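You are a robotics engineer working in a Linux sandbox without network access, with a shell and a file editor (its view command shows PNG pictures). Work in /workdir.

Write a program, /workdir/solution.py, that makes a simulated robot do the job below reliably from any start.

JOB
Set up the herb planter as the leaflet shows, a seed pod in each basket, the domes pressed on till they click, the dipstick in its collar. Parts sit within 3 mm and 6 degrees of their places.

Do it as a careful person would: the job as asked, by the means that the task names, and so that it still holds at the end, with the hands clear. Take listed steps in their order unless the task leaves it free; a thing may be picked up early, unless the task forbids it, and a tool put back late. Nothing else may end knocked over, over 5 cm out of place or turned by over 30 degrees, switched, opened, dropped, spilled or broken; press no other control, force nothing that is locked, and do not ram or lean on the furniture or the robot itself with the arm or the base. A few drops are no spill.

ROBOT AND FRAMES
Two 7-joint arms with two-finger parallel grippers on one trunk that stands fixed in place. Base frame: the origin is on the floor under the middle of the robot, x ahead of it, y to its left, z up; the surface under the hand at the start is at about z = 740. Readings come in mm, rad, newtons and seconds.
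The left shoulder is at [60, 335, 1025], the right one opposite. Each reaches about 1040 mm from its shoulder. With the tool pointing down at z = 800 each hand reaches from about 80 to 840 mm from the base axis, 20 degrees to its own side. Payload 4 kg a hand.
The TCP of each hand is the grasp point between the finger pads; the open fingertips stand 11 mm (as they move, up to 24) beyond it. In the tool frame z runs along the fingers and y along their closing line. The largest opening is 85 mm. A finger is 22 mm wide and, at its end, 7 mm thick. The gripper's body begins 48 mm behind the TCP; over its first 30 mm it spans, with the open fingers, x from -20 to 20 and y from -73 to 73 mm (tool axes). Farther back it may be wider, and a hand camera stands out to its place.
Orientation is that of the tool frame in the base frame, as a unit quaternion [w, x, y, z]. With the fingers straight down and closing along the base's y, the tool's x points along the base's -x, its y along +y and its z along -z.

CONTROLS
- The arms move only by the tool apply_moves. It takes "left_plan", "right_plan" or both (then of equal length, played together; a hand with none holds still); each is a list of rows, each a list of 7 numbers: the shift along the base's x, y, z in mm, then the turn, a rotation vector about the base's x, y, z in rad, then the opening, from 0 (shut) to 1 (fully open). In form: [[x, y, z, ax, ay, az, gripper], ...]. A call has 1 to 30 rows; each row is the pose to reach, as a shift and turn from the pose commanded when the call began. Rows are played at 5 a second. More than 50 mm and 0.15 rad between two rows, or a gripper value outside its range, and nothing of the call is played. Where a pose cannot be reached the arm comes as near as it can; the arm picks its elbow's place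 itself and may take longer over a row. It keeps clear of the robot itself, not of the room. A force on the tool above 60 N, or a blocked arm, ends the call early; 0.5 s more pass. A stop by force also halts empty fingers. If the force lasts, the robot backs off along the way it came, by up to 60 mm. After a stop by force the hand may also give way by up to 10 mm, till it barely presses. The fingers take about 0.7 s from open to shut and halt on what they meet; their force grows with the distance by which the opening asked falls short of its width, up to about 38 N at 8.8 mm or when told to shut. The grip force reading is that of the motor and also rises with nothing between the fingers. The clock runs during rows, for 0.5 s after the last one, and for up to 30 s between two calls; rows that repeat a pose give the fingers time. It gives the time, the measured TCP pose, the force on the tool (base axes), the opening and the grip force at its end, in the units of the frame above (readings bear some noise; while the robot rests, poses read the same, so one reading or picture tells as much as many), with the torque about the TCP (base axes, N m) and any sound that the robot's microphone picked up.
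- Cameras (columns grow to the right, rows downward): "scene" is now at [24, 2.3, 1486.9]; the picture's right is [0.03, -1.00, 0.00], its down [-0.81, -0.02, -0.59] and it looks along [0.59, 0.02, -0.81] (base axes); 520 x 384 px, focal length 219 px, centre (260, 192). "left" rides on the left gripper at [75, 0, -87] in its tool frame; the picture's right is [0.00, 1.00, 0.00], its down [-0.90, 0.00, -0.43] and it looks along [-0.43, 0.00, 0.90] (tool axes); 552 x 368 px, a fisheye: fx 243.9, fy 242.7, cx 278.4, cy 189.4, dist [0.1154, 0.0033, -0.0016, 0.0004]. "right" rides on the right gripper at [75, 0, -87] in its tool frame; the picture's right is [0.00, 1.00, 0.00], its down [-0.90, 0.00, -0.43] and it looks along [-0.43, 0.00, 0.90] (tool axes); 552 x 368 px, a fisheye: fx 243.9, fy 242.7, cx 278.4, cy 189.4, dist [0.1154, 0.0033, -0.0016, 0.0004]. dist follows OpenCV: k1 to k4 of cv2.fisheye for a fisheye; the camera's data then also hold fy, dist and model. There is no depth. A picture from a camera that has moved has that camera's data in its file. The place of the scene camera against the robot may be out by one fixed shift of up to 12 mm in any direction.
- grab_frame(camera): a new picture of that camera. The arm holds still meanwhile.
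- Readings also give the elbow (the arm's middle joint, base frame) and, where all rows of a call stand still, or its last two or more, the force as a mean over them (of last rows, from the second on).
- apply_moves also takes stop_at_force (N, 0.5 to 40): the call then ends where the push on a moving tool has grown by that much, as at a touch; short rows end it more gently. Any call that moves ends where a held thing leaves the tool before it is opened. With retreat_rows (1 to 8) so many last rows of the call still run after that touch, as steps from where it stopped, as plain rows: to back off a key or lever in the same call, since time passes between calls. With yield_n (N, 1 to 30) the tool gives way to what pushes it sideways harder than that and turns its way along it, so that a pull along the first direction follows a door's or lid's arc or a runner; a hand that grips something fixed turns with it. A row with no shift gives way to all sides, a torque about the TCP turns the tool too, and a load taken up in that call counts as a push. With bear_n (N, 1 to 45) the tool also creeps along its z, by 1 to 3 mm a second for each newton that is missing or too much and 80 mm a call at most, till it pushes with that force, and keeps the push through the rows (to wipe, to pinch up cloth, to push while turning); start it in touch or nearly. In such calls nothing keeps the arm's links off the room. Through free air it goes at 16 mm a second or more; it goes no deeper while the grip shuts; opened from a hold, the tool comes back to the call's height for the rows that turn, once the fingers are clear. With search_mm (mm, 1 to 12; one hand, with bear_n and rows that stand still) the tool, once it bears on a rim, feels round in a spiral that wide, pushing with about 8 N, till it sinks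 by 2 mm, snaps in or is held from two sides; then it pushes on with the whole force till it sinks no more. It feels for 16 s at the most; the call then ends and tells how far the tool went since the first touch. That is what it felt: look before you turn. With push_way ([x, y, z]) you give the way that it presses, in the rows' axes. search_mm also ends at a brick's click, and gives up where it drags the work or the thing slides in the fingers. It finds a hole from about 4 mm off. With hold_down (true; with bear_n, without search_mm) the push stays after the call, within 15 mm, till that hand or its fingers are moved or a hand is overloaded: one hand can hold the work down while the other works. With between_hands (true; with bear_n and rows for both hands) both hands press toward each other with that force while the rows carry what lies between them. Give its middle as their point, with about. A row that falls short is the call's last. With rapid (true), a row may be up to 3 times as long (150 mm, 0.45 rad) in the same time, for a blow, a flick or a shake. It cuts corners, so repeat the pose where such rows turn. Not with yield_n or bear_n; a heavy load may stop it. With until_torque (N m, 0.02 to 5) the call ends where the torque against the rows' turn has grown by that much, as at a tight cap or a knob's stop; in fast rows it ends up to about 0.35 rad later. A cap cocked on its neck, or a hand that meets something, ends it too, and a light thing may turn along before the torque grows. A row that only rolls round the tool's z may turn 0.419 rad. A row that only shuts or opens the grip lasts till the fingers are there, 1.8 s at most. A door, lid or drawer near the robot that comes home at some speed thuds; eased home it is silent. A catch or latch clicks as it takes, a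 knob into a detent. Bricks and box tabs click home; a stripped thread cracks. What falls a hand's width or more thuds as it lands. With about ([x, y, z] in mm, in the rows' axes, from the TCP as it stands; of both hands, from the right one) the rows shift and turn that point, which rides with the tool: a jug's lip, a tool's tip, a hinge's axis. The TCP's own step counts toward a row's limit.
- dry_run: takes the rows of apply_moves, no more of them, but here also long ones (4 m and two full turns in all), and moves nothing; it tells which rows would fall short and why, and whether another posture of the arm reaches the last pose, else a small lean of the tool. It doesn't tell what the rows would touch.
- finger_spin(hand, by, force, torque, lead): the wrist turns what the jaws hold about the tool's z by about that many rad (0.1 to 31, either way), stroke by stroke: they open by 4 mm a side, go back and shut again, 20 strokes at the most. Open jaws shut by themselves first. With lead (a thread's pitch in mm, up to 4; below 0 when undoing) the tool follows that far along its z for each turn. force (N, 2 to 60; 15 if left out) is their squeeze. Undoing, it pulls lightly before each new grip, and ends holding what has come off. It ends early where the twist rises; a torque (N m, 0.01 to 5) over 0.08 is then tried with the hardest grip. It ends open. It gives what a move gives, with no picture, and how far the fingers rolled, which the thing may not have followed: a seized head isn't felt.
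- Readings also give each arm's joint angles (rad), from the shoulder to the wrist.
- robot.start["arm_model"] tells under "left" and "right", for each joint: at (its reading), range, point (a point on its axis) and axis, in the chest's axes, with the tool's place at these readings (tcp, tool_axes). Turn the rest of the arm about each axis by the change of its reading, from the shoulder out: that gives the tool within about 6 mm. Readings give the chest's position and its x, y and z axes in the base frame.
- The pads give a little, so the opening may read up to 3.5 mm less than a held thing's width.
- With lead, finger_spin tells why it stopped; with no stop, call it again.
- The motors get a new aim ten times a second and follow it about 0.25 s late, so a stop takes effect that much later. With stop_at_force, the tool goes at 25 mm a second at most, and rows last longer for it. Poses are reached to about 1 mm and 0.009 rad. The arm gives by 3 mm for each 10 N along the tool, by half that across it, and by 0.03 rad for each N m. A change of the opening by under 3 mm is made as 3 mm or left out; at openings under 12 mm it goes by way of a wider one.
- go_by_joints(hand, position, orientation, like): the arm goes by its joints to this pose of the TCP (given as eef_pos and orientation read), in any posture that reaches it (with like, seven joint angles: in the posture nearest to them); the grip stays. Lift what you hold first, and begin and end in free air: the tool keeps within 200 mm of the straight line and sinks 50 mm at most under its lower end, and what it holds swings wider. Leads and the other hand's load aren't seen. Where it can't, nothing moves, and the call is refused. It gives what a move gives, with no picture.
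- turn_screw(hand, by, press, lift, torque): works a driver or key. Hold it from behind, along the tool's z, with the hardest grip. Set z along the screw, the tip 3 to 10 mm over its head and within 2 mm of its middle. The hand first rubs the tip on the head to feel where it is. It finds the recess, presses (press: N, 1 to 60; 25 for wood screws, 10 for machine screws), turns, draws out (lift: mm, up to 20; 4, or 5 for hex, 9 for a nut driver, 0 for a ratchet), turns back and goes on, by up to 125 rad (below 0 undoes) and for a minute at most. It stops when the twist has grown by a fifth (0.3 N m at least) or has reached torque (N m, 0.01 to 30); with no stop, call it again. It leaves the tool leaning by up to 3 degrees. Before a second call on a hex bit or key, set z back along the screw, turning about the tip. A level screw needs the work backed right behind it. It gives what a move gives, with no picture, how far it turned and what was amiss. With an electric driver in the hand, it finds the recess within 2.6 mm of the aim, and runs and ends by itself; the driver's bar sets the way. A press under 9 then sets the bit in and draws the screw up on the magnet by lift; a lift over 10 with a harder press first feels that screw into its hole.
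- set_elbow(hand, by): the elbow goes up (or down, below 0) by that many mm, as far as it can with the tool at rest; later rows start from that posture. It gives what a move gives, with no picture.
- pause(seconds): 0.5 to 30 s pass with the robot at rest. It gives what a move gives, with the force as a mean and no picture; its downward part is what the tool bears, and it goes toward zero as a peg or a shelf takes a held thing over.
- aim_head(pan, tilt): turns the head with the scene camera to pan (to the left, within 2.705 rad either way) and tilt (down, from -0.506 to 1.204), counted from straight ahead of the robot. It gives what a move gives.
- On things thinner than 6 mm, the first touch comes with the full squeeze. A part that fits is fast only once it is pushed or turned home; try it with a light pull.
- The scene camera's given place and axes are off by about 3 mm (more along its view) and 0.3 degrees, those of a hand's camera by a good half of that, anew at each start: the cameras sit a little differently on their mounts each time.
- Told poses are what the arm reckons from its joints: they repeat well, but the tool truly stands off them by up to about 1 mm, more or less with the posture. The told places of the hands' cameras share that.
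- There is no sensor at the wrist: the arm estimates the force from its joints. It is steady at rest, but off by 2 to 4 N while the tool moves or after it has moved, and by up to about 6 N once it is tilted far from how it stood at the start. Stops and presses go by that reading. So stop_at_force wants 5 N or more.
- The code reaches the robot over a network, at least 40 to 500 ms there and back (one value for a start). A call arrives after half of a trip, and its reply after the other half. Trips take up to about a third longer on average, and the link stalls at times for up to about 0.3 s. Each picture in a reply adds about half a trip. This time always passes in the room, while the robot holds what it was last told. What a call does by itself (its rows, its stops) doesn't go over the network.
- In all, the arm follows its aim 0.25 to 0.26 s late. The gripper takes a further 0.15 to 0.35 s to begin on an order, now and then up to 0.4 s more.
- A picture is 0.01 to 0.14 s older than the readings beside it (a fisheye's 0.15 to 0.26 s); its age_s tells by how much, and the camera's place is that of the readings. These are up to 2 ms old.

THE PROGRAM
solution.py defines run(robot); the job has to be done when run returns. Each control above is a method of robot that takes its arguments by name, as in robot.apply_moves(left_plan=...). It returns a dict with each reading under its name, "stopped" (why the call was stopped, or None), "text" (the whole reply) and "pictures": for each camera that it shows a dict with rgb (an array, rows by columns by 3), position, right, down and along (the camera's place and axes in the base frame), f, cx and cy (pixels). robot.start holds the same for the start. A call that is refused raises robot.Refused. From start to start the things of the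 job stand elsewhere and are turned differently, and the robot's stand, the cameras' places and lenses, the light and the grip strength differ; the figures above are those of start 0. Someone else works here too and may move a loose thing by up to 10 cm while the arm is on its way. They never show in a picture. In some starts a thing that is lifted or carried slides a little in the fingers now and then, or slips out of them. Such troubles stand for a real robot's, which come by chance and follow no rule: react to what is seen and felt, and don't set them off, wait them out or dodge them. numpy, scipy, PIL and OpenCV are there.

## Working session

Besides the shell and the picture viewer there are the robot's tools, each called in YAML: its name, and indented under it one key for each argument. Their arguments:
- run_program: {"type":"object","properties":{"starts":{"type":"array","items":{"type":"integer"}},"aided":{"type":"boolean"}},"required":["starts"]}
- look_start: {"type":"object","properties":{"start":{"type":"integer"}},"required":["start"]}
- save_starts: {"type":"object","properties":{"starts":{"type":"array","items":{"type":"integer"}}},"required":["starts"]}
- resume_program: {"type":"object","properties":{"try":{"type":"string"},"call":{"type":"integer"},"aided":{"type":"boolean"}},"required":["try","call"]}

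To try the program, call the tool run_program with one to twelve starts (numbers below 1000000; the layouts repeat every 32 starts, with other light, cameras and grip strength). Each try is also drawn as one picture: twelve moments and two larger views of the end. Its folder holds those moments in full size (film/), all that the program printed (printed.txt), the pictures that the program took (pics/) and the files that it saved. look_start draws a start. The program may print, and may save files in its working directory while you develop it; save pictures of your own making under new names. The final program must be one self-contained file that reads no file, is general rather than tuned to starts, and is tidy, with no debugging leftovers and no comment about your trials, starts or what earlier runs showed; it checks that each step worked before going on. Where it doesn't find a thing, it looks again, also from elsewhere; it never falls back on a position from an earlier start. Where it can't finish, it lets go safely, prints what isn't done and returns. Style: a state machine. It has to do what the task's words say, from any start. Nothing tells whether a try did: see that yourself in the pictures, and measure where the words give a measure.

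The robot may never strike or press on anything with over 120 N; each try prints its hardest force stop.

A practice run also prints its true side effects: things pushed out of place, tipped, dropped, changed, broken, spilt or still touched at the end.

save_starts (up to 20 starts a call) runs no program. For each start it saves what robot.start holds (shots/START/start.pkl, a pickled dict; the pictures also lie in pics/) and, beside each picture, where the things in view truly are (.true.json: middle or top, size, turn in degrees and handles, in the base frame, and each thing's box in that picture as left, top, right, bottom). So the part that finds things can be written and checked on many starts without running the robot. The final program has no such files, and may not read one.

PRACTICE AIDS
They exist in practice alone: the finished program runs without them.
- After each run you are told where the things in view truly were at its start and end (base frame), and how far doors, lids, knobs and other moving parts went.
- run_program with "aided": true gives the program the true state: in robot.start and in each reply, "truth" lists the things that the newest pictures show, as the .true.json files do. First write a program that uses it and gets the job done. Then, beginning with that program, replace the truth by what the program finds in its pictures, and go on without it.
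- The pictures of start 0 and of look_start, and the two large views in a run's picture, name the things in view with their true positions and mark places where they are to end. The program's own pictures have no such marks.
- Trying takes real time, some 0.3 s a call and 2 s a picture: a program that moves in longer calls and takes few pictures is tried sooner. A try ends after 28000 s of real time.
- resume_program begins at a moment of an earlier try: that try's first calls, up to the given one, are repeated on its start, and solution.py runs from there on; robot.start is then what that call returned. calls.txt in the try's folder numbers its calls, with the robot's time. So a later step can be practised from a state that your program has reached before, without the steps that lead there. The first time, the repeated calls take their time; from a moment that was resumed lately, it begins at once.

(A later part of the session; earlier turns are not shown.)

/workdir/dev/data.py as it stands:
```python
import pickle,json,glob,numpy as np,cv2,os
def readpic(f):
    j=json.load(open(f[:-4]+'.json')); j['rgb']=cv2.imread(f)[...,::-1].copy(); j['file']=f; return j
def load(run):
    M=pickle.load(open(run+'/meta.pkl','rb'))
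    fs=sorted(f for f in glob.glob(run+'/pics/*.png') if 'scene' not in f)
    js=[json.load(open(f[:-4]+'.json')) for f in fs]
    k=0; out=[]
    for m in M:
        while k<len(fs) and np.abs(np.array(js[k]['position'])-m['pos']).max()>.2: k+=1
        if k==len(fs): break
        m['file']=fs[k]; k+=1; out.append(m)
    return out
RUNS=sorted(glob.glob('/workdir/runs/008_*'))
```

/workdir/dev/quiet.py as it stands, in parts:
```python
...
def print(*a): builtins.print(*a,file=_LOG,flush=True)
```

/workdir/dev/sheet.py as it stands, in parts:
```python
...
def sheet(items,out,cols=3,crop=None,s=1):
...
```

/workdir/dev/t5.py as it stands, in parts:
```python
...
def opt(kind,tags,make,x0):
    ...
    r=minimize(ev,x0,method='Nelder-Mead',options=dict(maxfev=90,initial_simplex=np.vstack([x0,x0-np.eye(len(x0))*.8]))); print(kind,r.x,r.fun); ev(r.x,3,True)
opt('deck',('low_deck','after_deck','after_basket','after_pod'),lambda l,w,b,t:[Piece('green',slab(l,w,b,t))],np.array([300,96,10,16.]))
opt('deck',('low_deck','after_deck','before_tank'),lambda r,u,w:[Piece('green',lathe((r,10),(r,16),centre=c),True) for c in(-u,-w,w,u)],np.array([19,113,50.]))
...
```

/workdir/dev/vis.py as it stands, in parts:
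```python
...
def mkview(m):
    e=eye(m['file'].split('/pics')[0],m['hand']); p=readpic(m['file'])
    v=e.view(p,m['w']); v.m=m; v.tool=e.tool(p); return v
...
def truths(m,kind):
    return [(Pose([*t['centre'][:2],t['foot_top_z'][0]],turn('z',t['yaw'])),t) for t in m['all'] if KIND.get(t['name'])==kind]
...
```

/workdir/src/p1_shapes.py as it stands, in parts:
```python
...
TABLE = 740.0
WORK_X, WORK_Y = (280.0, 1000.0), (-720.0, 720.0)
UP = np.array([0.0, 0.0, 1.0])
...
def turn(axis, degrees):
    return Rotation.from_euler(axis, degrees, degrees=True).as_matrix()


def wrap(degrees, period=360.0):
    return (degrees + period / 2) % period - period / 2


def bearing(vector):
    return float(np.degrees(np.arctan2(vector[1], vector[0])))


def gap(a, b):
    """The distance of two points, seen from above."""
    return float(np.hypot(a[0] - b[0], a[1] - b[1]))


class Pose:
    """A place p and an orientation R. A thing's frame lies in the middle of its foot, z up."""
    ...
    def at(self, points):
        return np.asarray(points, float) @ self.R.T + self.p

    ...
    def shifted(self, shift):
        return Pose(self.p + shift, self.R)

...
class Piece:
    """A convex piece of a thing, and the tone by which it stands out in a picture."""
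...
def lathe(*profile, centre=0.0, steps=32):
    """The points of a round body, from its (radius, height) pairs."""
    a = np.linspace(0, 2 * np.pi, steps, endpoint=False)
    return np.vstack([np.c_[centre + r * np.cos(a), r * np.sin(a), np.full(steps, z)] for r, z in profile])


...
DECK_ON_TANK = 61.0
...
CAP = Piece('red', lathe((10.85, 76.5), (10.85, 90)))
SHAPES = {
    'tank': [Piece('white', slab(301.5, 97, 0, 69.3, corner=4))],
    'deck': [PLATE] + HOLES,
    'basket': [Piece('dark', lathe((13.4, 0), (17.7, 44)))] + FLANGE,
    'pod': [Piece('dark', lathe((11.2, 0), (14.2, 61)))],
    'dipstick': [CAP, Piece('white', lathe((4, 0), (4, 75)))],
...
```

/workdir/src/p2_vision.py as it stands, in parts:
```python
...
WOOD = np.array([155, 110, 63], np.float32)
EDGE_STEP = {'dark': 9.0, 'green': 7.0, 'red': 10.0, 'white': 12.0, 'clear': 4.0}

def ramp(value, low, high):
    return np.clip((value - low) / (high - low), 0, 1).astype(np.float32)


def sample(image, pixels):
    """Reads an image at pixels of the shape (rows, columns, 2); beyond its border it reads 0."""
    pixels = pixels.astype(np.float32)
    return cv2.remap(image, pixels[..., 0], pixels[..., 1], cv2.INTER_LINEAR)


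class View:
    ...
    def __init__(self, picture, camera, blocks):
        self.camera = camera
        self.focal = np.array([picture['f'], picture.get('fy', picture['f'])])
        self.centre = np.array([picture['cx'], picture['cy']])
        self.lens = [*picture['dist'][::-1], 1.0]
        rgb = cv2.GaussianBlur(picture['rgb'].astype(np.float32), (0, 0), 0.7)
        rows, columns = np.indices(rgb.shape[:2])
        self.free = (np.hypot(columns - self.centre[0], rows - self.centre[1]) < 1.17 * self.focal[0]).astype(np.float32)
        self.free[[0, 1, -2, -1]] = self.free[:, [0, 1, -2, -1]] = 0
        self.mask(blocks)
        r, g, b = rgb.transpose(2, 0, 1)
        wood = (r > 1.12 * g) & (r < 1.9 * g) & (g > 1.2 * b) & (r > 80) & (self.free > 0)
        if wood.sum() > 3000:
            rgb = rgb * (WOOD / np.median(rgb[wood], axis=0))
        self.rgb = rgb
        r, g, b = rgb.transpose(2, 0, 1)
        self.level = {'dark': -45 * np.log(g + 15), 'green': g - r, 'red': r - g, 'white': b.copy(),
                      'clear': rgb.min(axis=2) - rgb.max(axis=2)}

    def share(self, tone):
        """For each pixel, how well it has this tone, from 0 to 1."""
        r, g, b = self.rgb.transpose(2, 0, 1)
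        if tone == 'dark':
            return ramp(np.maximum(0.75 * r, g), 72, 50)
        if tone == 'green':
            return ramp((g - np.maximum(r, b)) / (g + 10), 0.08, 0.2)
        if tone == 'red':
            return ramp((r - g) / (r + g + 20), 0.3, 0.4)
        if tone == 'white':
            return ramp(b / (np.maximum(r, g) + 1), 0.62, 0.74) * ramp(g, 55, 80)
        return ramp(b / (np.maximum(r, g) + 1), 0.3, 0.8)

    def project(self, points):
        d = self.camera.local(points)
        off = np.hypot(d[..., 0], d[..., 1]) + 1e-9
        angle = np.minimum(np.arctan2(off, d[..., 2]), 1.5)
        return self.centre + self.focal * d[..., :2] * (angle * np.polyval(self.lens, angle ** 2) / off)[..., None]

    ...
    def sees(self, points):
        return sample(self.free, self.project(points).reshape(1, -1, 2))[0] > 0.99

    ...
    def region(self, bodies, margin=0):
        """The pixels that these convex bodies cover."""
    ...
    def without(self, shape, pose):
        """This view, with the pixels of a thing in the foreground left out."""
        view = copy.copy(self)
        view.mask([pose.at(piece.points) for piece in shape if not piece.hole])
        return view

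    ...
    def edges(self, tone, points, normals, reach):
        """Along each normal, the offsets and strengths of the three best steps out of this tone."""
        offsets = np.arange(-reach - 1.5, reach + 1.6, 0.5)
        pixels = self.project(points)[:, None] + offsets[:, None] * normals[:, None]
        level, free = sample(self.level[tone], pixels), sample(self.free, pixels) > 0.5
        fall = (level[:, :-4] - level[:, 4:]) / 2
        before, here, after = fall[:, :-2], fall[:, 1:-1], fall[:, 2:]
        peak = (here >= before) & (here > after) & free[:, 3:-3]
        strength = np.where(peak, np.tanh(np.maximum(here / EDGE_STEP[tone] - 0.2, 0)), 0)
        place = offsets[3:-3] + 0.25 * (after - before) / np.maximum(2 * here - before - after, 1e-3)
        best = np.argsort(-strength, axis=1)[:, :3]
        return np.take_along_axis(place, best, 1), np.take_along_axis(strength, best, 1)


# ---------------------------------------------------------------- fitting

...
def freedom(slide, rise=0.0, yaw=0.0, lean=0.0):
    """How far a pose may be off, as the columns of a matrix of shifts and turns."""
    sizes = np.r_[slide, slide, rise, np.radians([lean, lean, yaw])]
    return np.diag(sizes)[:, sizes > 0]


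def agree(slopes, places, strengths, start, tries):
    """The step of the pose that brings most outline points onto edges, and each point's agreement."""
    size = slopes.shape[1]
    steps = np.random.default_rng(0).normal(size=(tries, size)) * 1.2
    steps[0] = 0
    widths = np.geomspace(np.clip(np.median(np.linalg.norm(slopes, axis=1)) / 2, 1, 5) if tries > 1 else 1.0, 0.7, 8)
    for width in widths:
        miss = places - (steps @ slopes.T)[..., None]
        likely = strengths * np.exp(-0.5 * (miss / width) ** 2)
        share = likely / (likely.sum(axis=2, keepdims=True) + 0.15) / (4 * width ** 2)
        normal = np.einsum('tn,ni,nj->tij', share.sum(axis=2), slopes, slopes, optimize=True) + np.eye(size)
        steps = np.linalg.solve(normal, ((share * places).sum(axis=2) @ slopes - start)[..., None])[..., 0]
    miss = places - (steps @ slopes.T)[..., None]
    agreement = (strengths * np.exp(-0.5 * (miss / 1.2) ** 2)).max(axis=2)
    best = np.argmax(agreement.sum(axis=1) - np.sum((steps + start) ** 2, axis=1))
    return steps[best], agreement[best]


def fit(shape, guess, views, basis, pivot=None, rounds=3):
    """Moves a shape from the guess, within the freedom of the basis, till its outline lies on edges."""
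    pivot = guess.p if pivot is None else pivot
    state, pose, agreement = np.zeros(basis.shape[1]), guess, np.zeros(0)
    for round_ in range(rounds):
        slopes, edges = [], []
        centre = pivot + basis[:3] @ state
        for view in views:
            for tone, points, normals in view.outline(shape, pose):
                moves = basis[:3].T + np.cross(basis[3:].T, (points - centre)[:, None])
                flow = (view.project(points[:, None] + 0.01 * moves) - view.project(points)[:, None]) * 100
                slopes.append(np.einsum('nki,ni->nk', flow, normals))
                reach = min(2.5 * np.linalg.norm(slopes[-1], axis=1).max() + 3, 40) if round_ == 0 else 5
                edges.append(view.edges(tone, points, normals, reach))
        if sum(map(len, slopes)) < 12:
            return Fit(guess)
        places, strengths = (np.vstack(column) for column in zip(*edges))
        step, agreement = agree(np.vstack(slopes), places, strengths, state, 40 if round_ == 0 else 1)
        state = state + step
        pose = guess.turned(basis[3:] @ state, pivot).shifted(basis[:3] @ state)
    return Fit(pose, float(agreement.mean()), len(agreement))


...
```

View /tmp/a.png

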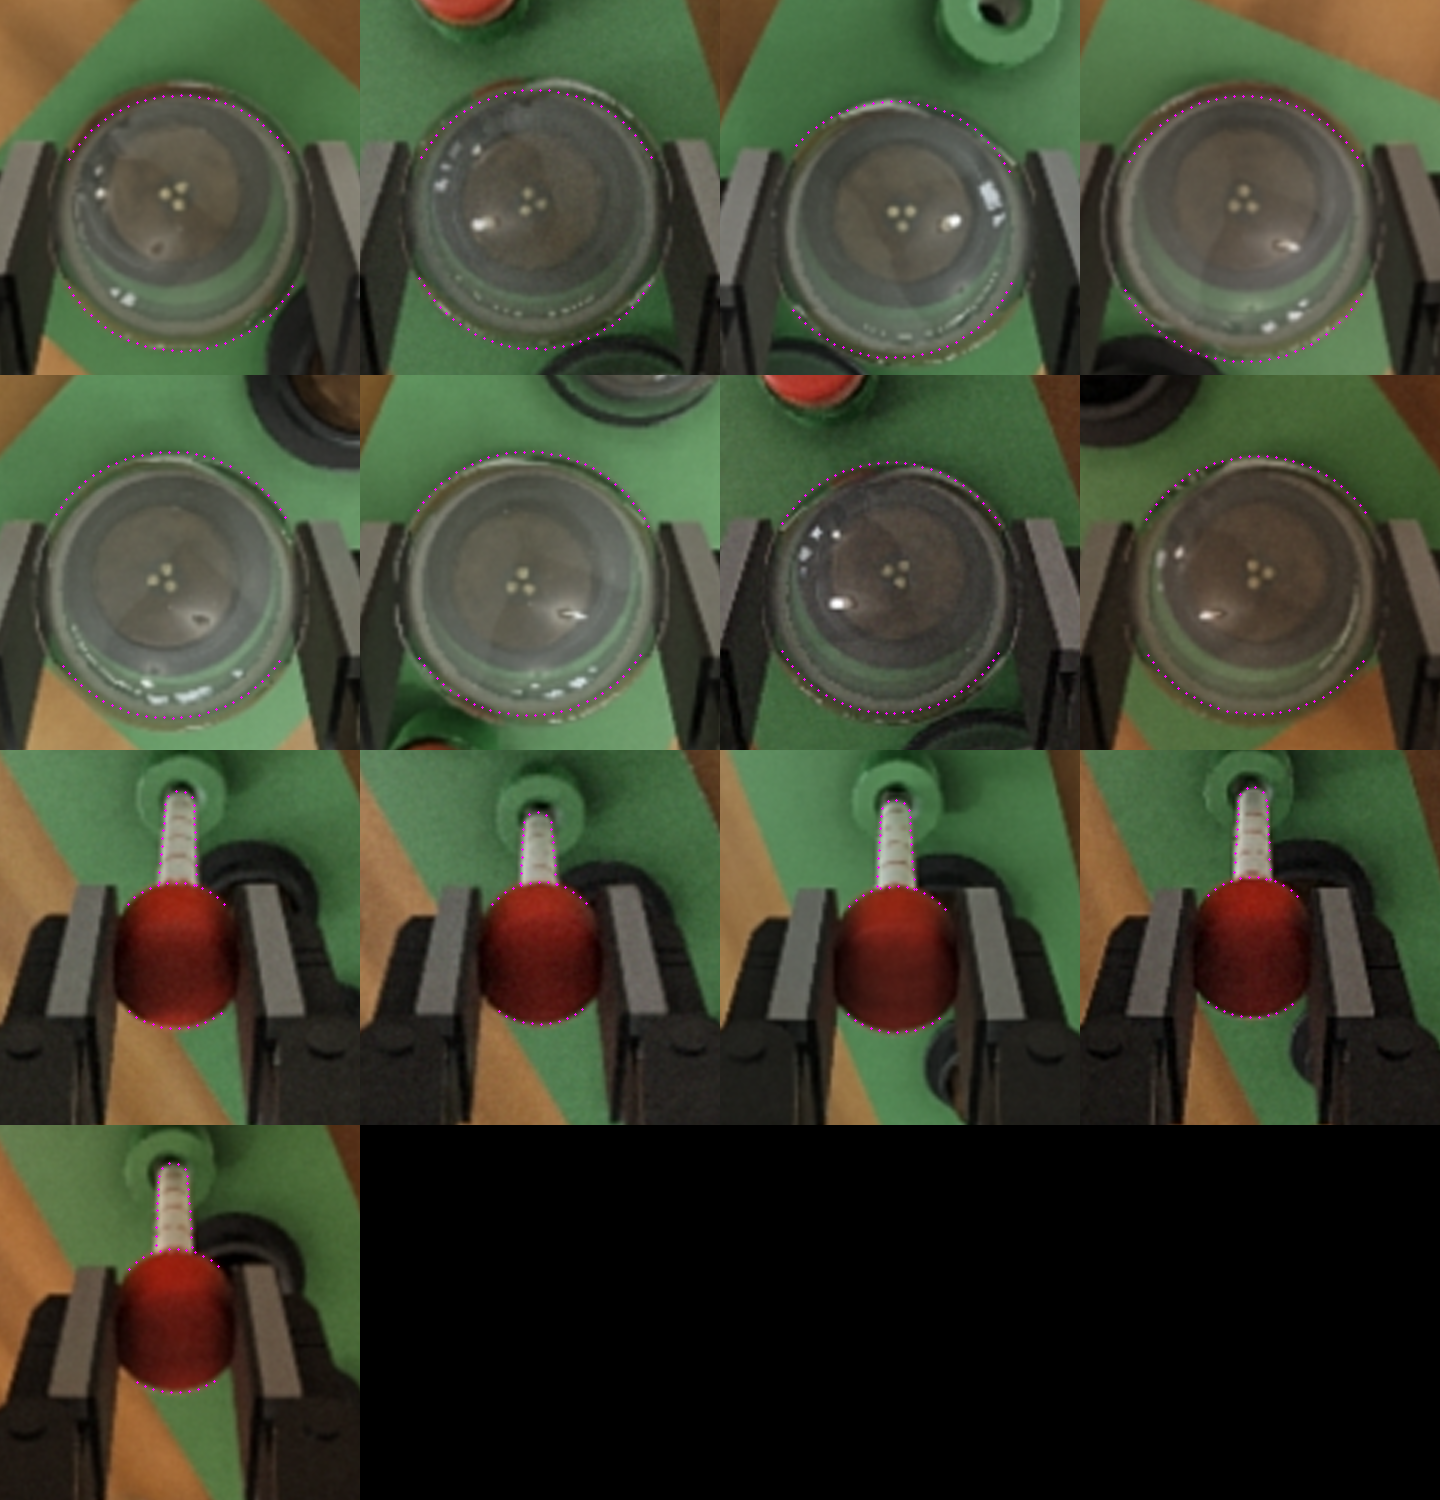

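```bash
cd /workdir/dev; python - <<'E'
s=open('../src/p2_vision.py').read()
a=s.index("        offsets = np.arange(-reach - 1.5"); b=s.index("# ---------------------------------------------------------------- fitting")
s=s[:a]+'''        offsets = np.arange(-reach - 1.5, reach + 6.6, 0.5)
        pixels = self.project(points)[:, None] + offsets[:, None] * normals[:, None]
        level, free = sample(self.level[tone], pixels), sample(self.free, pixels) > 0.5
        fall = (level[:, :-4] - level[:, 4:]) / 2
        if tone == 'rim':
            fall = np.linalg.norm(fall, axis=2)
        before, here, after = fall[:, :-12], fall[:, 1:-11], fall[:, 2:-10]
        peak = (here >= before) & (here > after) & free[:, 3:-13]
        strength = np.where(peak, np.tanh(np.maximum(here / EDGE_STEP[tone] - 0.2, 0)), 0)
        if tone == 'rim':  # glass shows many edges; its outline is the one with a calm ground beyond it
            beyond = np.max([fall[:, k:k + here.shape[1]] for k in range(6, 13)], axis=0)
            strength *= ramp(beyond / (here + 6), 0.8, 0.2)
        place = offsets[3:-13] + 0.25 * (after - before) / np.maximum(2 * here - before - after, 1e-3)
        best = np.argsort(-strength, axis=1)[:, :3]
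        return np.take_along_axis(place, best, 1), np.take_along_axis(strength, best, 1)


'''+s[b:]
s=s.replace("'clear': 4.0}","'clear': 4.0, 'rim': 7.0}").replace("'clear': rgb.min(axis=2) - rgb.max(axis=2)}","'clear': rgb.min(axis=2) - rgb.max(axis=2), 'rim': rgb}")
open('../src/p2_vision.py','w').write(s)
s=open('t5.py').read()
open('t5b.py','w').write(s[:s.index("opt('deck',('low_deck','after_deck','after_basket'")]+'''
for tags in (('low_dome','hover_dome'),('pre_dome','down_dome'),('after_dome',)):
    opt('dome',tags,lambda a,b,z:[Piece('rim',lathe((a,0),(b,z),(19,29),(15.5,34),(11,37)))],np.array([22.5,22.5,23.]))
''')
E
python t5b.py
```

```text
  err [ 0.66 -0.16  0.35] [0.89 0.84 0.77] sup 0.907 24
dome [22.33 22.58 23.01] -0.901815752253854
  err [ 0.62 -0.15 -0.2 ] [0.89 0.84 0.76] sup 0.907 24
  err [ 0.2  -0.22  0.4 ] [0.72 0.87 1.29] sup 0.752 23
dome [22.01 22.67 23.02] -0.7402011381814411
  err [ 0.1  -0.21 -0.46] [0.72 0.88 1.23] sup 0.753 23
  err [ 1.01 -0.01  0.62] [0.95 0.85 1.43] sup 0.774 24
dome [22.07 22.67 22.97] -0.7602513869707307
  err [ 0.91 -0.01 -0.44] [0.95 0.85 1.44] sup 0.774 24
```

```bash
cd /workdir/dev; sed -i "s/    'dome': \[Piece.*/    'dome': [Piece('rim', lathe((22.3, 0), (22.6, 23), (20, 30), (16, 34.5), (10, 37)))],/" ../src/p1_shapes.py; sed -i "s/'dark': 9.0/'dark': 6.5/" ../src/p2_vision.py
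cat > ../src/p2_zfind.py <<'E'


# ---------------------------------------------------------------- finding things

CELL = 3.0
GRID = np.stack(np.meshgrid(np.arange(*WORK_X, CELL), np.arange(*WORK_Y, CELL), indexing='ij'), axis=-1)
TONE = {'tank': 'white', 'deck': 'green', 'basket': 'dark', 'pod': 'dark', 'dipstick': 'red', 'dome': 'clear'}
MIDDLE = {'tank': 35.0, 'deck': 13.0, 'basket': 36.0, 'pod': 34.0, 'dipstick': 83.0, 'dome': 19.0}
FALLEN = {'basket': (76.6, 180), 'pod': (87.2, 180), 'dipstick': (84.8, 180), 'dome': (90, 135, 180)}
IN_HOLDER = 5.0


@dataclass(eq=False)
class Thing:
    kind: str
    pose: Pose
    score: float = 1.0

    @property
    def middle(self):
        return self.pose.at([0, 0, MIDDLE[self.kind]])

    @property
    def points(self):
        return self.pose.at(np.vstack([piece.points for piece in SHAPES[self.kind]]))

    @property
    def upright(self):
        return self.pose.lean < 20


def resting(kind, place, lean=0.0, heading=0.0, ground=TABLE):
    """The pose of a thing that rests with its middle over this place; its top leans toward the heading."""
    thing = Thing(kind, Pose(R=turn('z', heading) @ turn('y', lean)))
    shift = np.r_[np.asarray(place)[:2] - thing.middle[:2], ground - thing.points[:, 2].min()]
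    return thing.pose.shifted(shift)


def plan_view(view, tone, height):
    """The tone's share on a level plane, and where the view shows that plane."""
    points = np.dstack([GRID, np.full(GRID.shape[:2], height)])
    rays = points - view.camera.p
    steep = np.hypot(rays[..., 0], rays[..., 1]) < -1.5 * rays[..., 2]
    pixels = view.project(points)
    return sample(view.share(tone), pixels), sample(view.free, pixels) * steep.astype(np.float32)


def disc(radius):
    size = 2 * int(radius / CELL) + 1
    return cv2.getStructuringElement(cv2.MORPH_ELLIPSE, (size, size)).astype(np.float32)


def mean_within(kernel, share, shown):
    """The mean share under the kernel, and how much of the kernel is shown."""
    weight = cv2.filter2D(shown, -1, kernel, borderType=cv2.BORDER_CONSTANT)
    return cv2.filter2D(share * shown, -1, kernel, borderType=cv2.BORDER_CONSTANT) / (weight + 1e-3), weight / kernel.sum()


def find_box(kind, views):
    """Finds the tank, or the deck wherever it lies."""
    found = []
    for height in (70,) if kind == 'tank' else (16, 16 + DECK_ON_TANK):
        shares, shown = np.array([plan_view(view, TONE[kind], TABLE + height) for view in views]).transpose(1, 0, 2, 3)
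        share = np.where(shown > 0.9, shares, 1).min(axis=0).astype(np.float32)
        shown = (shown.max(axis=0) > 0.9).astype(np.float32)
        offsets = (np.indices((121, 121)).transpose(1, 2, 0) - 60) * CELL
        peaks = []
        for yaw in range(0, 180, 6):
            out = (np.abs(offsets @ turn('z', yaw)[:2, :2]) - [150, 48]).max(axis=2)
            kernel = (out < 0) / np.sum(out < 0) - (abs(out - 14) < 10) / np.sum(abs(out - 14) < 10)
            match = cv2.filter2D((share - 0.5) * shown, -1, kernel, borderType=cv2.BORDER_CONSTANT)
            peaks.append((match.max(), yaw, *GRID.reshape(-1, 2)[match.argmax()]))
        _, yaw, x, y = max(peaks)
        guess = Pose([x, y, TABLE + height - (70 if kind == 'tank' else 16)], turn('z', yaw))
        found.append(fit(SHAPES[kind], guess, views, freedom(8, 0, 4), rounds=4))
    best = max(found, key=lambda result: result.support)
    return Thing(kind, best.pose, best.support) if best.support > 0.4 else None


def spots(views, tone, height):
    """Places at which one of the views shows a patch of this tone."""
    places = []
    for view in views:
        share, shown = plan_view(view, tone, height)
        if tone == 'clear':
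            shown = shown * (1 - cv2.dilate(plan_view(view, 'dark', height)[0], disc(4)))
        inner, amount = mean_within(disc({'dark': 13, 'red': 8, 'clear': 18}[tone]), share, shown)
        if tone == 'clear':
            ring = disc(42) - np.pad(disc(30), 4)
            inner = 3 * (inner - mean_within(ring, share, shown)[0])
        match = cv2.GaussianBlur(inner * (amount > 0.6), (0, 0), 2)
        places += list(GRID[(match > 0.4) & (match == cv2.dilate(match, disc(20)))])
    return places


def likeness(kind, pose, views):
    """How well the colours within a thing's outline suit it, from 0 to 1."""
    marks = []
    for view in views:
        inside = view.region([pose.at(piece.points) for piece in SHAPES[kind] if piece.tone != 'white'])
        near = cv2.dilate(inside.astype(np.uint8), np.ones((9, 9), np.uint8)).astype(bool) & ~inside & (view.free > 0)
        inside &= view.free > 0
        if inside.sum() < 40 or near.sum() < 20:
            continue
        share = view.share(TONE[kind])
        if kind == 'dome':
            mark = ramp(np.median(share[inside]) - np.median(share[near]), 0.03, 0.2) * (1 - view.share('dark')[inside].mean())
        else:
            mark = ramp(share[inside].mean(), 0.2, 0.6)
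        marks.append((mark, inside.sum()))
    return float(np.average([mark for mark, _ in marks], weights=[size for _, size in marks])) if marks else 0.0


def try_pose(kind, guess, views, slide):
    """Fits a resting part near the guess and scores it."""
    fallen = guess.lean > 20
    shape = [CAP] if kind == 'dipstick' and not fallen else SHAPES[kind]
    basis = freedom(slide, 0, 15 if fallen else 0)
    found = fit(shape, guess, views, basis, pivot=Thing(kind, guess).middle)
    score = found.support * min(1.0, found.points / 30)
    return Thing(kind, found.pose, score * likeness(kind, found.pose, views) if score > 0.35 else 0.0)


def identify(kinds, place, views, ground=TABLE, fallen=False):
    """The part and resting pose that explain the pictures best at this place."""
    point = np.array([[place[0], place[1], ground + 25]])
    views = sorted((view for view in views if view.sees(point)[0]), key=lambda view: gap(view.camera.p, place))[:4]
    guesses = [(kind, resting(kind, place, ground=ground + IN_HOLDER * (kind == 'dipstick'))) for kind in kinds]
    if fallen:
        guesses += [(kind, resting(kind, place, lean, heading, ground)) for kind in kinds for lean in FALLEN[kind]
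                    for heading in (range(0, 360, 30) if lean < 180 else [0])]
    return max((try_pose(kind, guess, views, 10) for kind, guess in guesses), key=lambda thing: thing.score)


def find_parts(views, keep=lambda place: True):
    """The small parts on the table that these views show; keep tells which places are of interest."""
    things = []
    for tone, kinds, height in (('dark', ('basket', 'pod'), 32), ('red', ('dipstick',), 88), ('red', ('dipstick',), 11),
                                ('clear', ('dome',), 19)):
        tried, found = [], []
        for fallen in (False, True):
            for place in filter(keep, spots(views, tone, TABLE + height)):
                explained = any(gap(place, thing.middle) < 30 and thing.score > 0.7 for thing in found + things)
                if not explained and not any(gap(place, other) < 12 and flag == fallen for other, flag in tried):
                    tried.append((place, fallen))
                    found.append(identify(kinds, place, views, fallen=fallen))
        things += found
    parts = []
    for thing in sorted(things, key=lambda thing: -thing.score - 0.05 * thing.upright):
        if thing.score > 0.3 and all(gap(thing.middle, other.middle) > 24 for other in parts):
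            parts.append(thing)
    return parts
E
cat > t7.py <<'E'
from vis import *
for r,tag in [(r,'survey') for r in RUNS]+[(RUNS[5],'dropped')]:
    M=[m for m in load(r) if m['tag']==tag]; V=[mkview(m) for m in M]; t0=time.time()
    B={k:find_box(k,V) for k in('tank','deck')}
    for k,b in B.items():
        T=truths(M[0],k)[0][0]; print(r[-2:],k,b.pose.p-T.p,round(wrap(b.pose.yaw-T.yaw,180),1),round(b.score,2),end=' | ')
    t1=time.time()
    V=[v.without(SHAPES['tank'],B['tank'].pose).without(SHAPES['deck'],B['deck'].pose) for v in V]
    P=find_parts(V); print('t',round(t1-t0,1),round(time.time()-t1,1))
    out=[]
    for p in P:
        Ts=truths(M[0],p.kind); T=min(Ts,key=lambda t:gap(t[0].p,p.middle))[0] if Ts else Pose(); d=gap(T.p,p.pose.p)
        out.append('%s %.2f '%(p.kind[:3],p.score)+('e%.1f'%d if d<6 and p.upright else 'at%s lean%d'%(p.middle.round(),p.pose.lean)))
    print('    ',', '.join(out))
E
python t7.py
```

```text
t1 tank [0.1 0.7 0. ] 0.2 0.74 | t1 deck [0.7 1.  0. ] 0.3 0.68 | Traceback (most recent call last):
  File "/workdir/dev/t7.py", line 9, in <module>
    P=find_parts(V); print('t',round(t1-t0,1),round(time.time()-t1,1))
  File "<string>", line 142, in find_parts
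  File "<string>", line 92, in spots
cv2.error: OpenCV(4.12.0) /io/opencv/modules/imgproc/src/morph.simd.hpp:649: error: (-215:Assertion failed) _kernel.type() == CV_8U in function 'MorphFilter'
```

```bash
cd /workdir/dev; python - <<'E'
s=open('../src/p2_zfind.py').read()
s=s.replace("(size, size)).astype(np.float32)","(size, size))").replace('''    weight = cv2.filter2D(shown''','''    kernel = kernel.astype(np.float32)
    weight = cv2.filter2D(shown''')
open('../src/p2_zfind.py','w').write(s)
E
time python t7.py
```

```text
t1 tank [0.1 0.7 0. ] 0.2 0.74 | t1 deck [0.7 1.  0. ] 0.3 0.68 | t 0.9 29.5
     dip 0.88 e1.5, pod 0.78 e1.8, pod 0.76 e0.9, bas 0.73 e0.5, bas 0.71 e0.6, bas 0.70 e0.7, pod 0.69 e1.5, dom 0.69 e1.6, pod 0.68 e0.5, bas 0.67 e1.8, dom 0.67 e1.2, pod 0.69 at[869. 703. 753.] lean87, dom 0.63 e1.8, dom 0.57 e1.2, pod 0.46 at[344. 702. 753.] lean87, dom 0.39 at[960. 402. 762.] lean135, dom 0.39 at[1000.  427.  762.] lean135, dom 0.39 at[ 970. -588.  762.] lean135, dom 0.31 at[956. 432. 763.] lean89
11 tank [-0.3 -0.3  0. ] 0.2 0.78 | 11 deck [1.  0.5 0. ] 0.1 0.76 | t 1.0 24.7
     dip 0.88 e1.9, bas 0.84 e2.5, pod 0.81 e2.5, bas 0.75 e0.5, bas 0.73 e1.6, bas 0.70 e1.8, pod 0.67 e1.2, pod 0.70 at[870. 702. 753.] lean87, pod 0.65 e1.9, pod 0.62 e2.9, dom 0.55 e1.6, dom 0.53 e2.6, dom 0.51 e2.6, pod 0.53 at[342. 712. 753.] lean87, dom 0.34 e0.1, dom 0.39 at[1003.  427.  762.] lean135, dom 0.38 at[ 859. -326.  762.] lean135, dom 0.37 at[962. 390. 763.] lean89, dom 0.36 at[ 972. -590.  762.] lean135
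12 tank [ 2.5 -1.   0. ] -0.2 0.68 | 12 deck [ 2.3 -1.5  0. ] -0.3 0.69 | t 0.9 25.6
     dip 0.83 e2.5, bas 0.78 e2.6, bas 0.78 e1.6, bas 0.77 e2.5, pod 0.73 e2.1, pod 0.72 e3.1, dom 0.72 e2.2, bas 0.72 e2.7, pod 0.65 e2.1, pod 0.64 e2.9, dom 0.64 e2.3, dom 0.61 e2.9, pod 0.62 at[874. 716. 767.] lean180, dom 0.56 e2.1, pod 0.42 at[379. 712. 774.] lean0, dom 0.40 at[841. 722. 759.] lean0, pod 0.35 at[726. 105. 774.] lean0, pod 0.37 at[727.  78. 753.] lean87, dom 0.35 at[1004.  541.  762.] lean135
15 tank [-0.6  1.9  0. ] 0.2 0.76 | 15 deck [-0.3  2.4  0. ] -0.1 0.83 | t 0.9 17.8
     pod 0.86 e1.9, dip 0.85 e1.7, bas 0.84 e1.7, bas 0.82 e2.1, pod 0.82 e1.3, bas 0.81 e2.6, bas 0.81 e2.2, pod 0.72 e2.0, pod 0.67 e1.8, dom 0.66 e2.4, dom 0.64 e2.2, dom 0.59 e1.9, dom 0.58 e2.1, dom 0.49 at[1005.  564.  763.] lean89, dom 0.42 at[908. 300. 762.] lean135, dom 0.33 at[905. -81. 763.] lean89
35 tank [ 2.6 -0.3  0. ] 0.1 0.75 | 35 deck [ 2.1 -0.3  0. ] -0.1 0.7 | t 1.0 25.3
     bas 0.86 e1.8, pod 0.84 e1.6, pod 0.82 e1.6, bas 0.81 e2.5, bas 0.81 e2.3, dip 0.78 e1.0, bas 0.72 e4.5, pod 0.71 e2.2, dom 0.68 e2.0, dom 0.64 e3.6, pod 0.58 e3.1, dom 0.56 e2.1, pod 0.61 at[850. 713. 767.] lean180, dom 0.54 e3.7, pod 0.41 at[354. 706. 774.] lean0, dom 0.42 at[814. 706. 763.] lean89, dom 0.38 at[943. 465. 762.] lean135, dom 0.35 at[ 974. -499.  762.] lean135, dom 0.34 at[956. 534. 763.] lean89
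t6 tank [ 0.5 -0.9  0. ] 0.2 0.79 | t6 deck [ 1.3 -0.3  0. ] 0.1 0.74 | t 1.0 31.4
     pod 0.87 e0.9, bas 0.83 e0.6, bas 0.78 e0.9, dip 0.78 e1.8, pod 0.72 e2.3, bas 0.71 e0.5, bas 0.69 e1.4, pod 0.69 e1.8, dom 0.67 e0.9, pod 0.66 e1.8, pod 0.69 at[871. 703. 753.] lean87, dom 0.64 e1.6, dom 0.62 e0.4, dom 0.61 e1.0, pod 0.60 at[341. 706. 753.] lean87, dom 0.38 at[ 866. -381.  759.] lean0, pod 0.40 at[691. -67. 753.] lean87, dom 0.39 at[963. 392. 763.] lean89, dom 0.36 at[996. 432. 763.] lean89, dom 0.33 at[ 977. -605.  763.] lean89
t6 tank [269.8 -53.8   0. ] 11.8 0.41 | t6 deck [-0.1  0.3  0. ] 0.6 0.51 | t 0.9 26.5
     dip 0.83 e1.4, dom 0.64 e1.0, pod 0.64 at[870. 703. 774.] lean0, pod 0.67 at[ 506. -313.  753.] lean87, dom 0.61 e0.7, dom 0.59 e1.3, dom 0.57 e0.5, pod 0.61 at[342. 709. 753.] lean87, dom 0.51 at[639.  55. 763.] lean89, dom 0.46 at[ 560. -207.  758.] lean179, dom 0.39 at[ 865. -381.  759.] lean0, dom 0.41 at[ 856. -313.  763.] lean89, dom 0.39 at[585.  62. 763.] lean89, dom 0.37 at[826. 688. 763.] lean89, dom 0.36 at[963. 391. 763.] lean89, dom 0.35 at[994. 433. 763.] lean89
real	3m12.031s
user	3m11.618s
sys	0m0.486s
```

```bash
cd /workdir/dev; python - <<'E'
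s=open('../src/p2_vision.py').read()
a=s.index("    def share(self, tone):"); b=s.index("    def project(self")
s=s[:a].rstrip('\n')+'''
        paleness = b / (np.maximum(r, g) + 1)
        warmth = (r - g) / (r + g + 20)
        self.share = {'dark': ramp(np.maximum(0.75 * r, g), 72, 50),
                      'green': ramp((g - np.maximum(r, b)) / (g + 10), 0.08, 0.2),
                      'red': ramp(warmth, 0.3, 0.4),
                      'white': ramp(paleness, 0.62, 0.74) * ramp(g, 55, 80),
                      'clear': ramp(rgb.min(axis=2) / (rgb.max(axis=2) + 1), 0.3, 0.9),
                      'wood': ramp(warmth, 0.04, 0.08) * ramp(paleness, 0.74, 0.64) * ramp(r, 40, 60)}

'''+s[b:]
s=s.replace("def agree(slopes, places, strengths, start, tries):","def agree(slopes, places, strengths, start, tries, tolerance):").replace("(miss / 1.2)","(miss / tolerance)")
s=s.replace("step, agreement = agree(np.vstack(slopes), places, strengths, state, 40 if round_ == 0 else 1)","step, agreement = agree(np.vstack(slopes), places, strengths, state, tries=40 if round_ == 0 else 1,\n                                tolerance=1.2 if len(views) == 1 else 1.8)")
open('../src/p2_vision.py','w').write(s)
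s=open('../src/p1_shapes.py').read()
s=s.replace("(280.0, 1000.0), (-720.0, 720.0)","(280.0, 1030.0), (-670.0, 670.0)")
open('../src/p1_shapes.py','w').write(s)
s=open('../src/p2_zfind.py').read()
s=s.replace("view.share(tone)","view.share[tone]").replace("view.share(TONE[kind])","view.share[TONE[kind]]")
s=s.replace("mark = ramp(np.median(share[inside]) - np.median(share[near]), 0.03, 0.2) * (1 - view.share('dark')[inside].mean())",
"ground = (view.share['wood'] + view.share['green'])[near].mean()\n            mark = ramp(np.median(share[inside]) - np.median(share[near]), 0.03, 0.15) * ramp(ground, 0.2, 0.6)")
s=s.replace("inner = 3 * (inner","inner = 3.6 * (inner")
a=s.index("def find_parts")
s=s[:a]+'''def find_parts(views, wanted, kinds, fallen=False):
    """The parts of these kinds on the table, at the places for which wanted is true."""
    things = []
    for tone, rivals, height in (('dark', ('basket', 'pod'), 16 if fallen else 32), ('clear', ('dome',), 19),
                                 ('red', ('dipstick',), 88), ('red', ('dipstick',), 11)):
        if not set(rivals) & set(kinds) or (height == 11 and not fallen):
            continue
        tried = []
        for place in filter(wanted, spots(views, tone, TABLE + height)):
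            explained = any(gap(place, thing.middle) < 28 and thing.score > 0.7 for thing in things)
            if not explained and all(gap(place, other) > 12 for other in tried):
                tried.append(place)
                things.append(identify(rivals, place, views, fallen=fallen and height != 88))
    parts = []
    for thing in sorted(things, key=lambda thing: -thing.score):
        if thing.score > 0.4 and wanted(thing.middle) and all(gap(thing.middle, other.middle) > 24 for other in parts):
            parts.append(thing)
    return parts


def footprint_gap(pose, points):
    """How far points lie outside the footprint of the tank or deck at this pose; below 0 inside."""
    out = np.abs((np.asarray(points)[..., :2] - pose.p[:2]) @ turn('z', pose.yaw)[:2, :2]) - [150, 48]
    return np.linalg.norm(np.maximum(out, 0), axis=-1) + np.minimum(out.max(axis=-1), 0)


class Clutter:
    """Where the table is taken by large things that have no part in the job."""

    def __init__(self, views, boxes):
        shares, shown = np.array([plan_view(view, 'wood', TABLE) for view in views]).transpose(1, 0, 2, 3)
        taken = (shares * shown).max(axis=0) < 0.5
        for box in boxes:
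            taken &= footprint_gap(box.pose, GRID) > 35
        taken = cv2.morphologyEx(taken.astype(np.uint8), cv2.MORPH_OPEN, disc(30))
        self.distance = cv2.distanceTransform(1 - taken, cv2.DIST_L2, 5) * CELL

    def gap(self, points):
        cells = np.round((np.asarray(points)[..., :2] - GRID[0, 0]) / CELL).astype(int)
        cells = np.clip(cells, 0, np.array(self.distance.shape) - 1)
        return self.distance[cells[..., 0], cells[..., 1]]
'''
s=s.replace("    return max((try_pose(kind, guess, views, 10) for kind, guess in guesses), key=lambda thing: thing.score)","    things = [try_pose(kind, guess, views, 10) for kind, guess in guesses]\n    return max(things, key=lambda thing: thing.score + 0.03 * thing.upright)")
open('../src/p2_zfind.py','w').write(s)
E
cat > t7.py <<'E'
from vis import *
ims=[]
for r,tag in [(r,'survey') for r in RUNS]+[(RUNS[5],'dropped')]:
    M=[m for m in load(r) if m['tag']==tag]; V=[mkview(m) for m in M]; t0=time.time()
    B={k:find_box(k,V) for k in('tank','deck')}
    if tag=='dropped': B['tank']=Thing('tank',B['deck'].pose.shifted([0,0,-61]))
    else: C=Clutter(V,B.values()); ims.append(cv2.cvtColor(np.clip(C.distance*3,0,255).astype(np.uint8)[::-1,::-1],cv2.COLOR_GRAY2BGR))
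    t1=time.time()
    V=[v.without(SHAPES['tank'],B['tank'].pose).without(SHAPES['deck'],B['deck'].pose) for v in V]
    P=find_parts(V,lambda p:C.gap(p)>6 and all(footprint_gap(b.pose,p)>5 for b in B.values()),list(FALLEN),tag=='dropped'); print('t',round(t1-t0,1),round(time.time()-t1,1))
    out=[]
    for p in P:
        Ts=truths(M[0],p.kind); T=min(Ts,key=lambda t:gap(t[0].p,p.middle))[0] if Ts else Pose(); d=gap(T.p,p.pose.p)
        out.append('%s %.2f '%(p.kind[:3],p.score)+('e%.1f'%d if d<6 and p.upright else 'at%s lean%d to %d'%(p.middle.round(),p.pose.lean,bearing(p.pose.axis))))
        if tag=='survey': c=(p.middle[:2]-GRID[0,0])/CELL; cv2.circle(ims[-1],(int(GRID.shape[1]-c[1]),int(GRID.shape[0]-c[0])),6,(0,0,255),-1)
    print('    ',len(P),', '.join(out))
sheet(ims,'/tmp/a.png',3)
E
time python t7.py
```

```text
t 1.3 1.9
     13 dip 0.92 e1.4, pod 0.84 e0.9, pod 0.84 e1.8, bas 0.82 e0.5, bas 0.81 e0.6, bas 0.80 e0.8, pod 0.78 e1.5, bas 0.77 e1.8, pod 0.77 e0.5, dom 0.74 e1.6, dom 0.73 e1.1, dom 0.70 e1.8, dom 0.63 e1.1
t 1.1 1.6
     13 dip 0.92 e1.9, bas 0.88 e2.5, pod 0.85 e2.5, bas 0.83 e0.6, bas 0.80 e1.8, pod 0.77 e2.1, bas 0.77 e1.2, pod 0.72 e2.1, pod 0.70 e2.9, dom 0.62 e1.4, dom 0.59 e2.6, dom 0.58 e2.5, dom 0.55 e0.2
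t 1.1 1.5
     13 dip 0.90 e2.5, bas 0.85 e1.6, bas 0.84 e2.6, bas 0.81 e2.7, pod 0.80 e2.1, pod 0.80 e3.1, bas 0.79 e2.3, dom 0.77 e2.2, pod 0.76 e2.9, pod 0.76 e2.2, dom 0.69 e2.3, dom 0.66 e2.9, dom 0.62 e2.1
t 1.1 1.3
     13 dip 0.91 e1.7, pod 0.90 e1.9, bas 0.89 e1.7, bas 0.88 e2.1, pod 0.87 e1.3, bas 0.87 e2.6, bas 0.86 e2.2, pod 0.82 e2.0, pod 0.75 e1.8, dom 0.71 e2.4, dom 0.68 e2.2, dom 0.65 e2.1, dom 0.64 e1.8
t 1.1 1.3
     13 bas 0.91 e1.8, pod 0.88 e1.6, pod 0.88 e1.6, bas 0.87 e2.5, dip 0.87 e1.1, bas 0.86 e2.3, bas 0.81 e4.5, pod 0.79 e2.2, dom 0.72 e3.7, pod 0.71 e3.1, dom 0.70 e2.0, dom 0.62 e2.1, dom 0.60 e3.7
t 1.2 1.9
     13 pod 0.91 e0.9, bas 0.88 e0.6, dip 0.87 e1.8, bas 0.86 e0.9, pod 0.83 e2.3, bas 0.79 e0.5, bas 0.78 e1.4, pod 0.77 e1.8, pod 0.75 e1.6, dom 0.74 e1.0, dom 0.69 e0.4, dom 0.66 e1.6, dom 0.65 e1.0
t 0.9 14.9
     7 dip 0.90 e1.4, pod 0.73 at[ 506. -313.  753.] lean87 to 99, dom 0.70 e1.0, dom 0.66 e0.7, dom 0.65 e0.7, dom 0.64 e1.3, pod 0.44 at[359. 649. 753.] lean87 to -70
real	0m40.055s
user	0m38.817s
sys	0m0.729s
```

View /tmp/a.png

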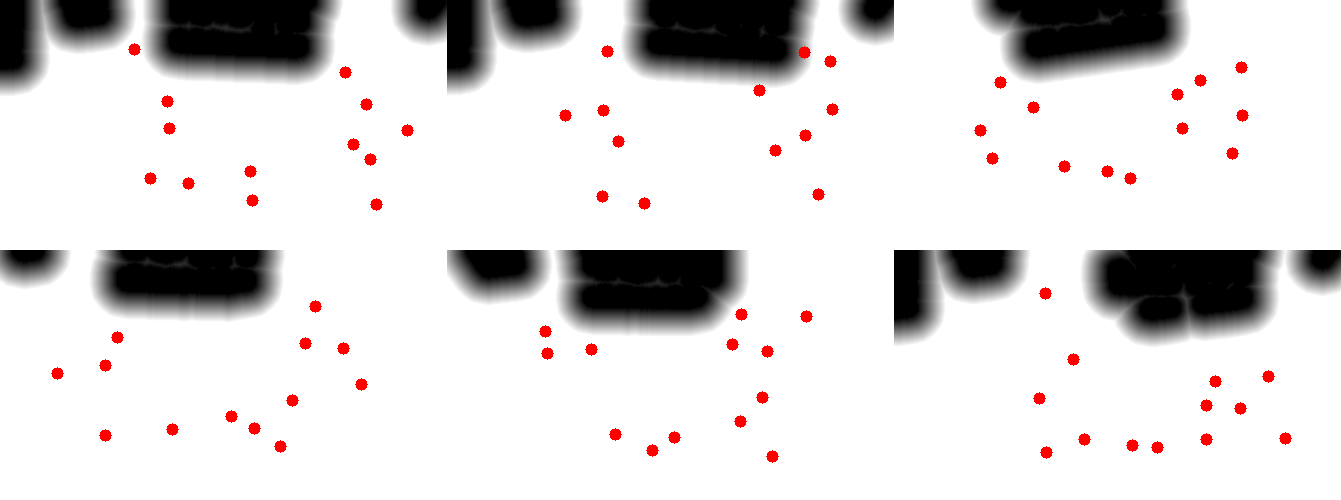

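```bash
cd /workdir; python - <<'E'
import pickle
s=pickle.load(open('shots/0/start.pkl','rb'))
print([ (j['range']) for j in s['arm_model']['left']['joints']] if 'joints' in s['arm_model']['left'] else s['arm_model']['left'])
E
grep -n "fall short\|every row" runs/008_start1/log.txt | cut -c1-700; grep -n -i "press" -A12 dev/e3.py | sed -n 1,40p | cut -c1-220; grep -h "extra" runs/008_*/log.txt runs/007*/log.txt | cut -c1-110 | sed 's/[-0-9.]\+/N/g' | sort | uniq -c | sort -rn | head; grep -h "^move" runs/00[78]*/log.txt | sed 's/.* t [0-9.]* //; s/[-0-9.]\+/N/g' | sort | uniq -c
```

```text
{'at': [0.00314, 0.25709, -0.54908, 1.42349, 0.13334, 1.49837, 2.5953], 'range': [[-3.05433, 3.05433], [-2.19911, 2.19911], [-3.05433, 3.05433], [0.03491, 2.53073], [-3.05433, 3.05433], [-2.04204, 2.04204], [-3.05433, 3.05433]], 'point': [[60.0, 330.0, -128.4], [60.0, 335.4, 0.0], [113.5, 341.6, 203.5], [163.8, 336.0, 407.8], [338.1, 222.4, 393.5], [428.2, 167.3, 385.8], [428.1, 167.1, 218.3]], 'axis': [[0.0, 0.0, -1.0], [0.0031, 1.0, 0.0], [0.2543, -0.0008, 0.9671], [0.5074, 0.8514, -0.1327], [0.8517, -0.519, -0.0727], [0.5203, 0.854, -0.0001], [-0.0003, 0.0001, -1.0]], 'slides': [False, False, False, False, False, False, False], 'tcp': [428.0, 167.1, 76.3], 'tool_axes': [[-1.0, 0.001, 0.0003], [0.001, 1.0, 0.0001], [-0.0003, 0.0001, -1.0]]}
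55:{'stopped': None, 'text': 'left hand would fall short: row 2 (row 2: joint 4 at its end (1 is at the shoulder); short by 607.0 mm and 0.768 rad; no clear posture reaches the last pose from here)', 'left hand would fall short': 'row 2 (row 2: joint 4 at its end (1 is at the shoulder); short by 607.0 mm and 0.768 rad; no clear posture reaches the last pose from here)', 'truth': [{'name': 'planter tank', 'centre': [604.0, -57.0, 775.0], 'size': [300.0, 96.0, 70.0], 'yaw': -93.0, 'tilt': 0, 'foot_top_z': [740.0, 810.0]}, {'name': 'planter deck', 'centre': [747.0, -64.0, 758.0], 'size': [300.0, 96.0, 36.0], 'yaw': -91.0, 'tilt': 0, 'foot_top_z': [740.0, 776.0]}, {'name': 'net basket', 'centre'
56:{'stopped': None, 'text': 'every row is in reach', 'every row is in reach': '', 'truth': [{'name': 'planter tank', 'centre': [604.0, -57.0, 775.0], 'size': [300.0, 96.0, 70.0], 'yaw': -93.0, 'tilt': 0, 'foot_top_z': [740.0, 810.0]}, {'name': 'planter deck', 'centre': [747.0, -64.0, 758.0], 'size': [300.0, 96.0, 36.0], 'yaw': -91.0, 'tilt': 0, 'foot_top_z': [740.0, 776.0]}, {'name': 'net basket', 'centre': [480.0, 104.0, 767.0], 'size': [49.0, 47.0, 55.0], 'yaw': 95.0, 'tilt': 0, 'foot_top_z': [740.0, 795.0]}, {'name': 'peat seed pod', 'centre': [880.0, 268.0, 772.0], 'size': [28.0, 28.0, 64.0], 'yaw': -153.0, 'tilt': 0, 'foot_top_z': [740.0, 804.0]}, {'name': 'net basket', 'centre': [495.
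130:                r=b.move(h,hold=7,bear_n=f); print('PRESS',f,r['stopped'],r[h+'_ft_force'],r[h+'_eef_pos'],r.get('heard'),r['text'].split('head pan')[-1][22:])
131-                if r.get('heard'): break
132:            b.go(h,b.p[h]+[0,0,30]); t=b.near(name,gc); print('PRESSED',name,np.round(np.array(t['centre'][:2])-g[:2],1),t['foot_top_z'],t['tilt'])
133-        b.go(h,[*b.p[h][:2],930]); return True
134-    def slot(u,z):
135-        def f():
136-            d=b.things('deck')[0]; a=np.radians(d['yaw']); return np.array([d['centre'][0]+u*np.cos(a),d['centre'][1]+u*np.sin(a),z])
137-        return f
138-    def loose(name):
139-        d=b.things('deck')[0]
140-        return [t for t in b.things(name) if t['foot_top_z'][0]<747 and t['tilt']<5]
141-    if not cycle('deck',b.things('deck')[0],lambda:np.array([*b.things('tank')[0]['centre'][:2],801.])): return
142-    for name,z in(('basket',773),('pod',777),('water',762),('dome',819)):
143-        for u in ((-113,113,-50,50) if name!='water' else (0,)):
144-            l=loose(name)
    690   extra {'left_mean force': [N, N, N], 'right_mean force': [N, N, N]}
     38   extra {'stopped in row N (left hand)': "the force on the tool changed by as much as was asked; the commanded
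     37   extra {'right hand out of reach, approached as far as the arm can': 'row N (row N: joint N, N at its end (N 
     34   extra {'left_mean force': [N, N, N], 'right_mean force': [N, N, N], 'heard': 'snap'}
     33   extra {'stopped in row N (right hand)': "the force on the tool changed by as much as was asked; the commande
      7   extra {'left hand out of reach, approached as far as the arm can': 'row N (row N: the arm would meet the oth
      2   extra {'heard': 'thud', 'stopped in row N (right hand)': 'the held thing left the tool; the commanded pose i
      1   extra {'right hand out of reach, approached as far as the arm can': 'row N (row N: joint N, N at its end (
      1   extra {'heard': 'snap'}
   3329 None []
     38 stopped in row N (left hand): the force on the tool changed by as much as was asked; the commanded pose now lies on the row's line, as far along as the tool got []
     33 stopped in row N (right hand): the force on the tool changed by as much as was asked; the commanded pose now lies on the row's line, as far along as the tool got []
      2 stopped in row N (right hand): the held thing left the tool; the commanded pose is now the measured one []
```

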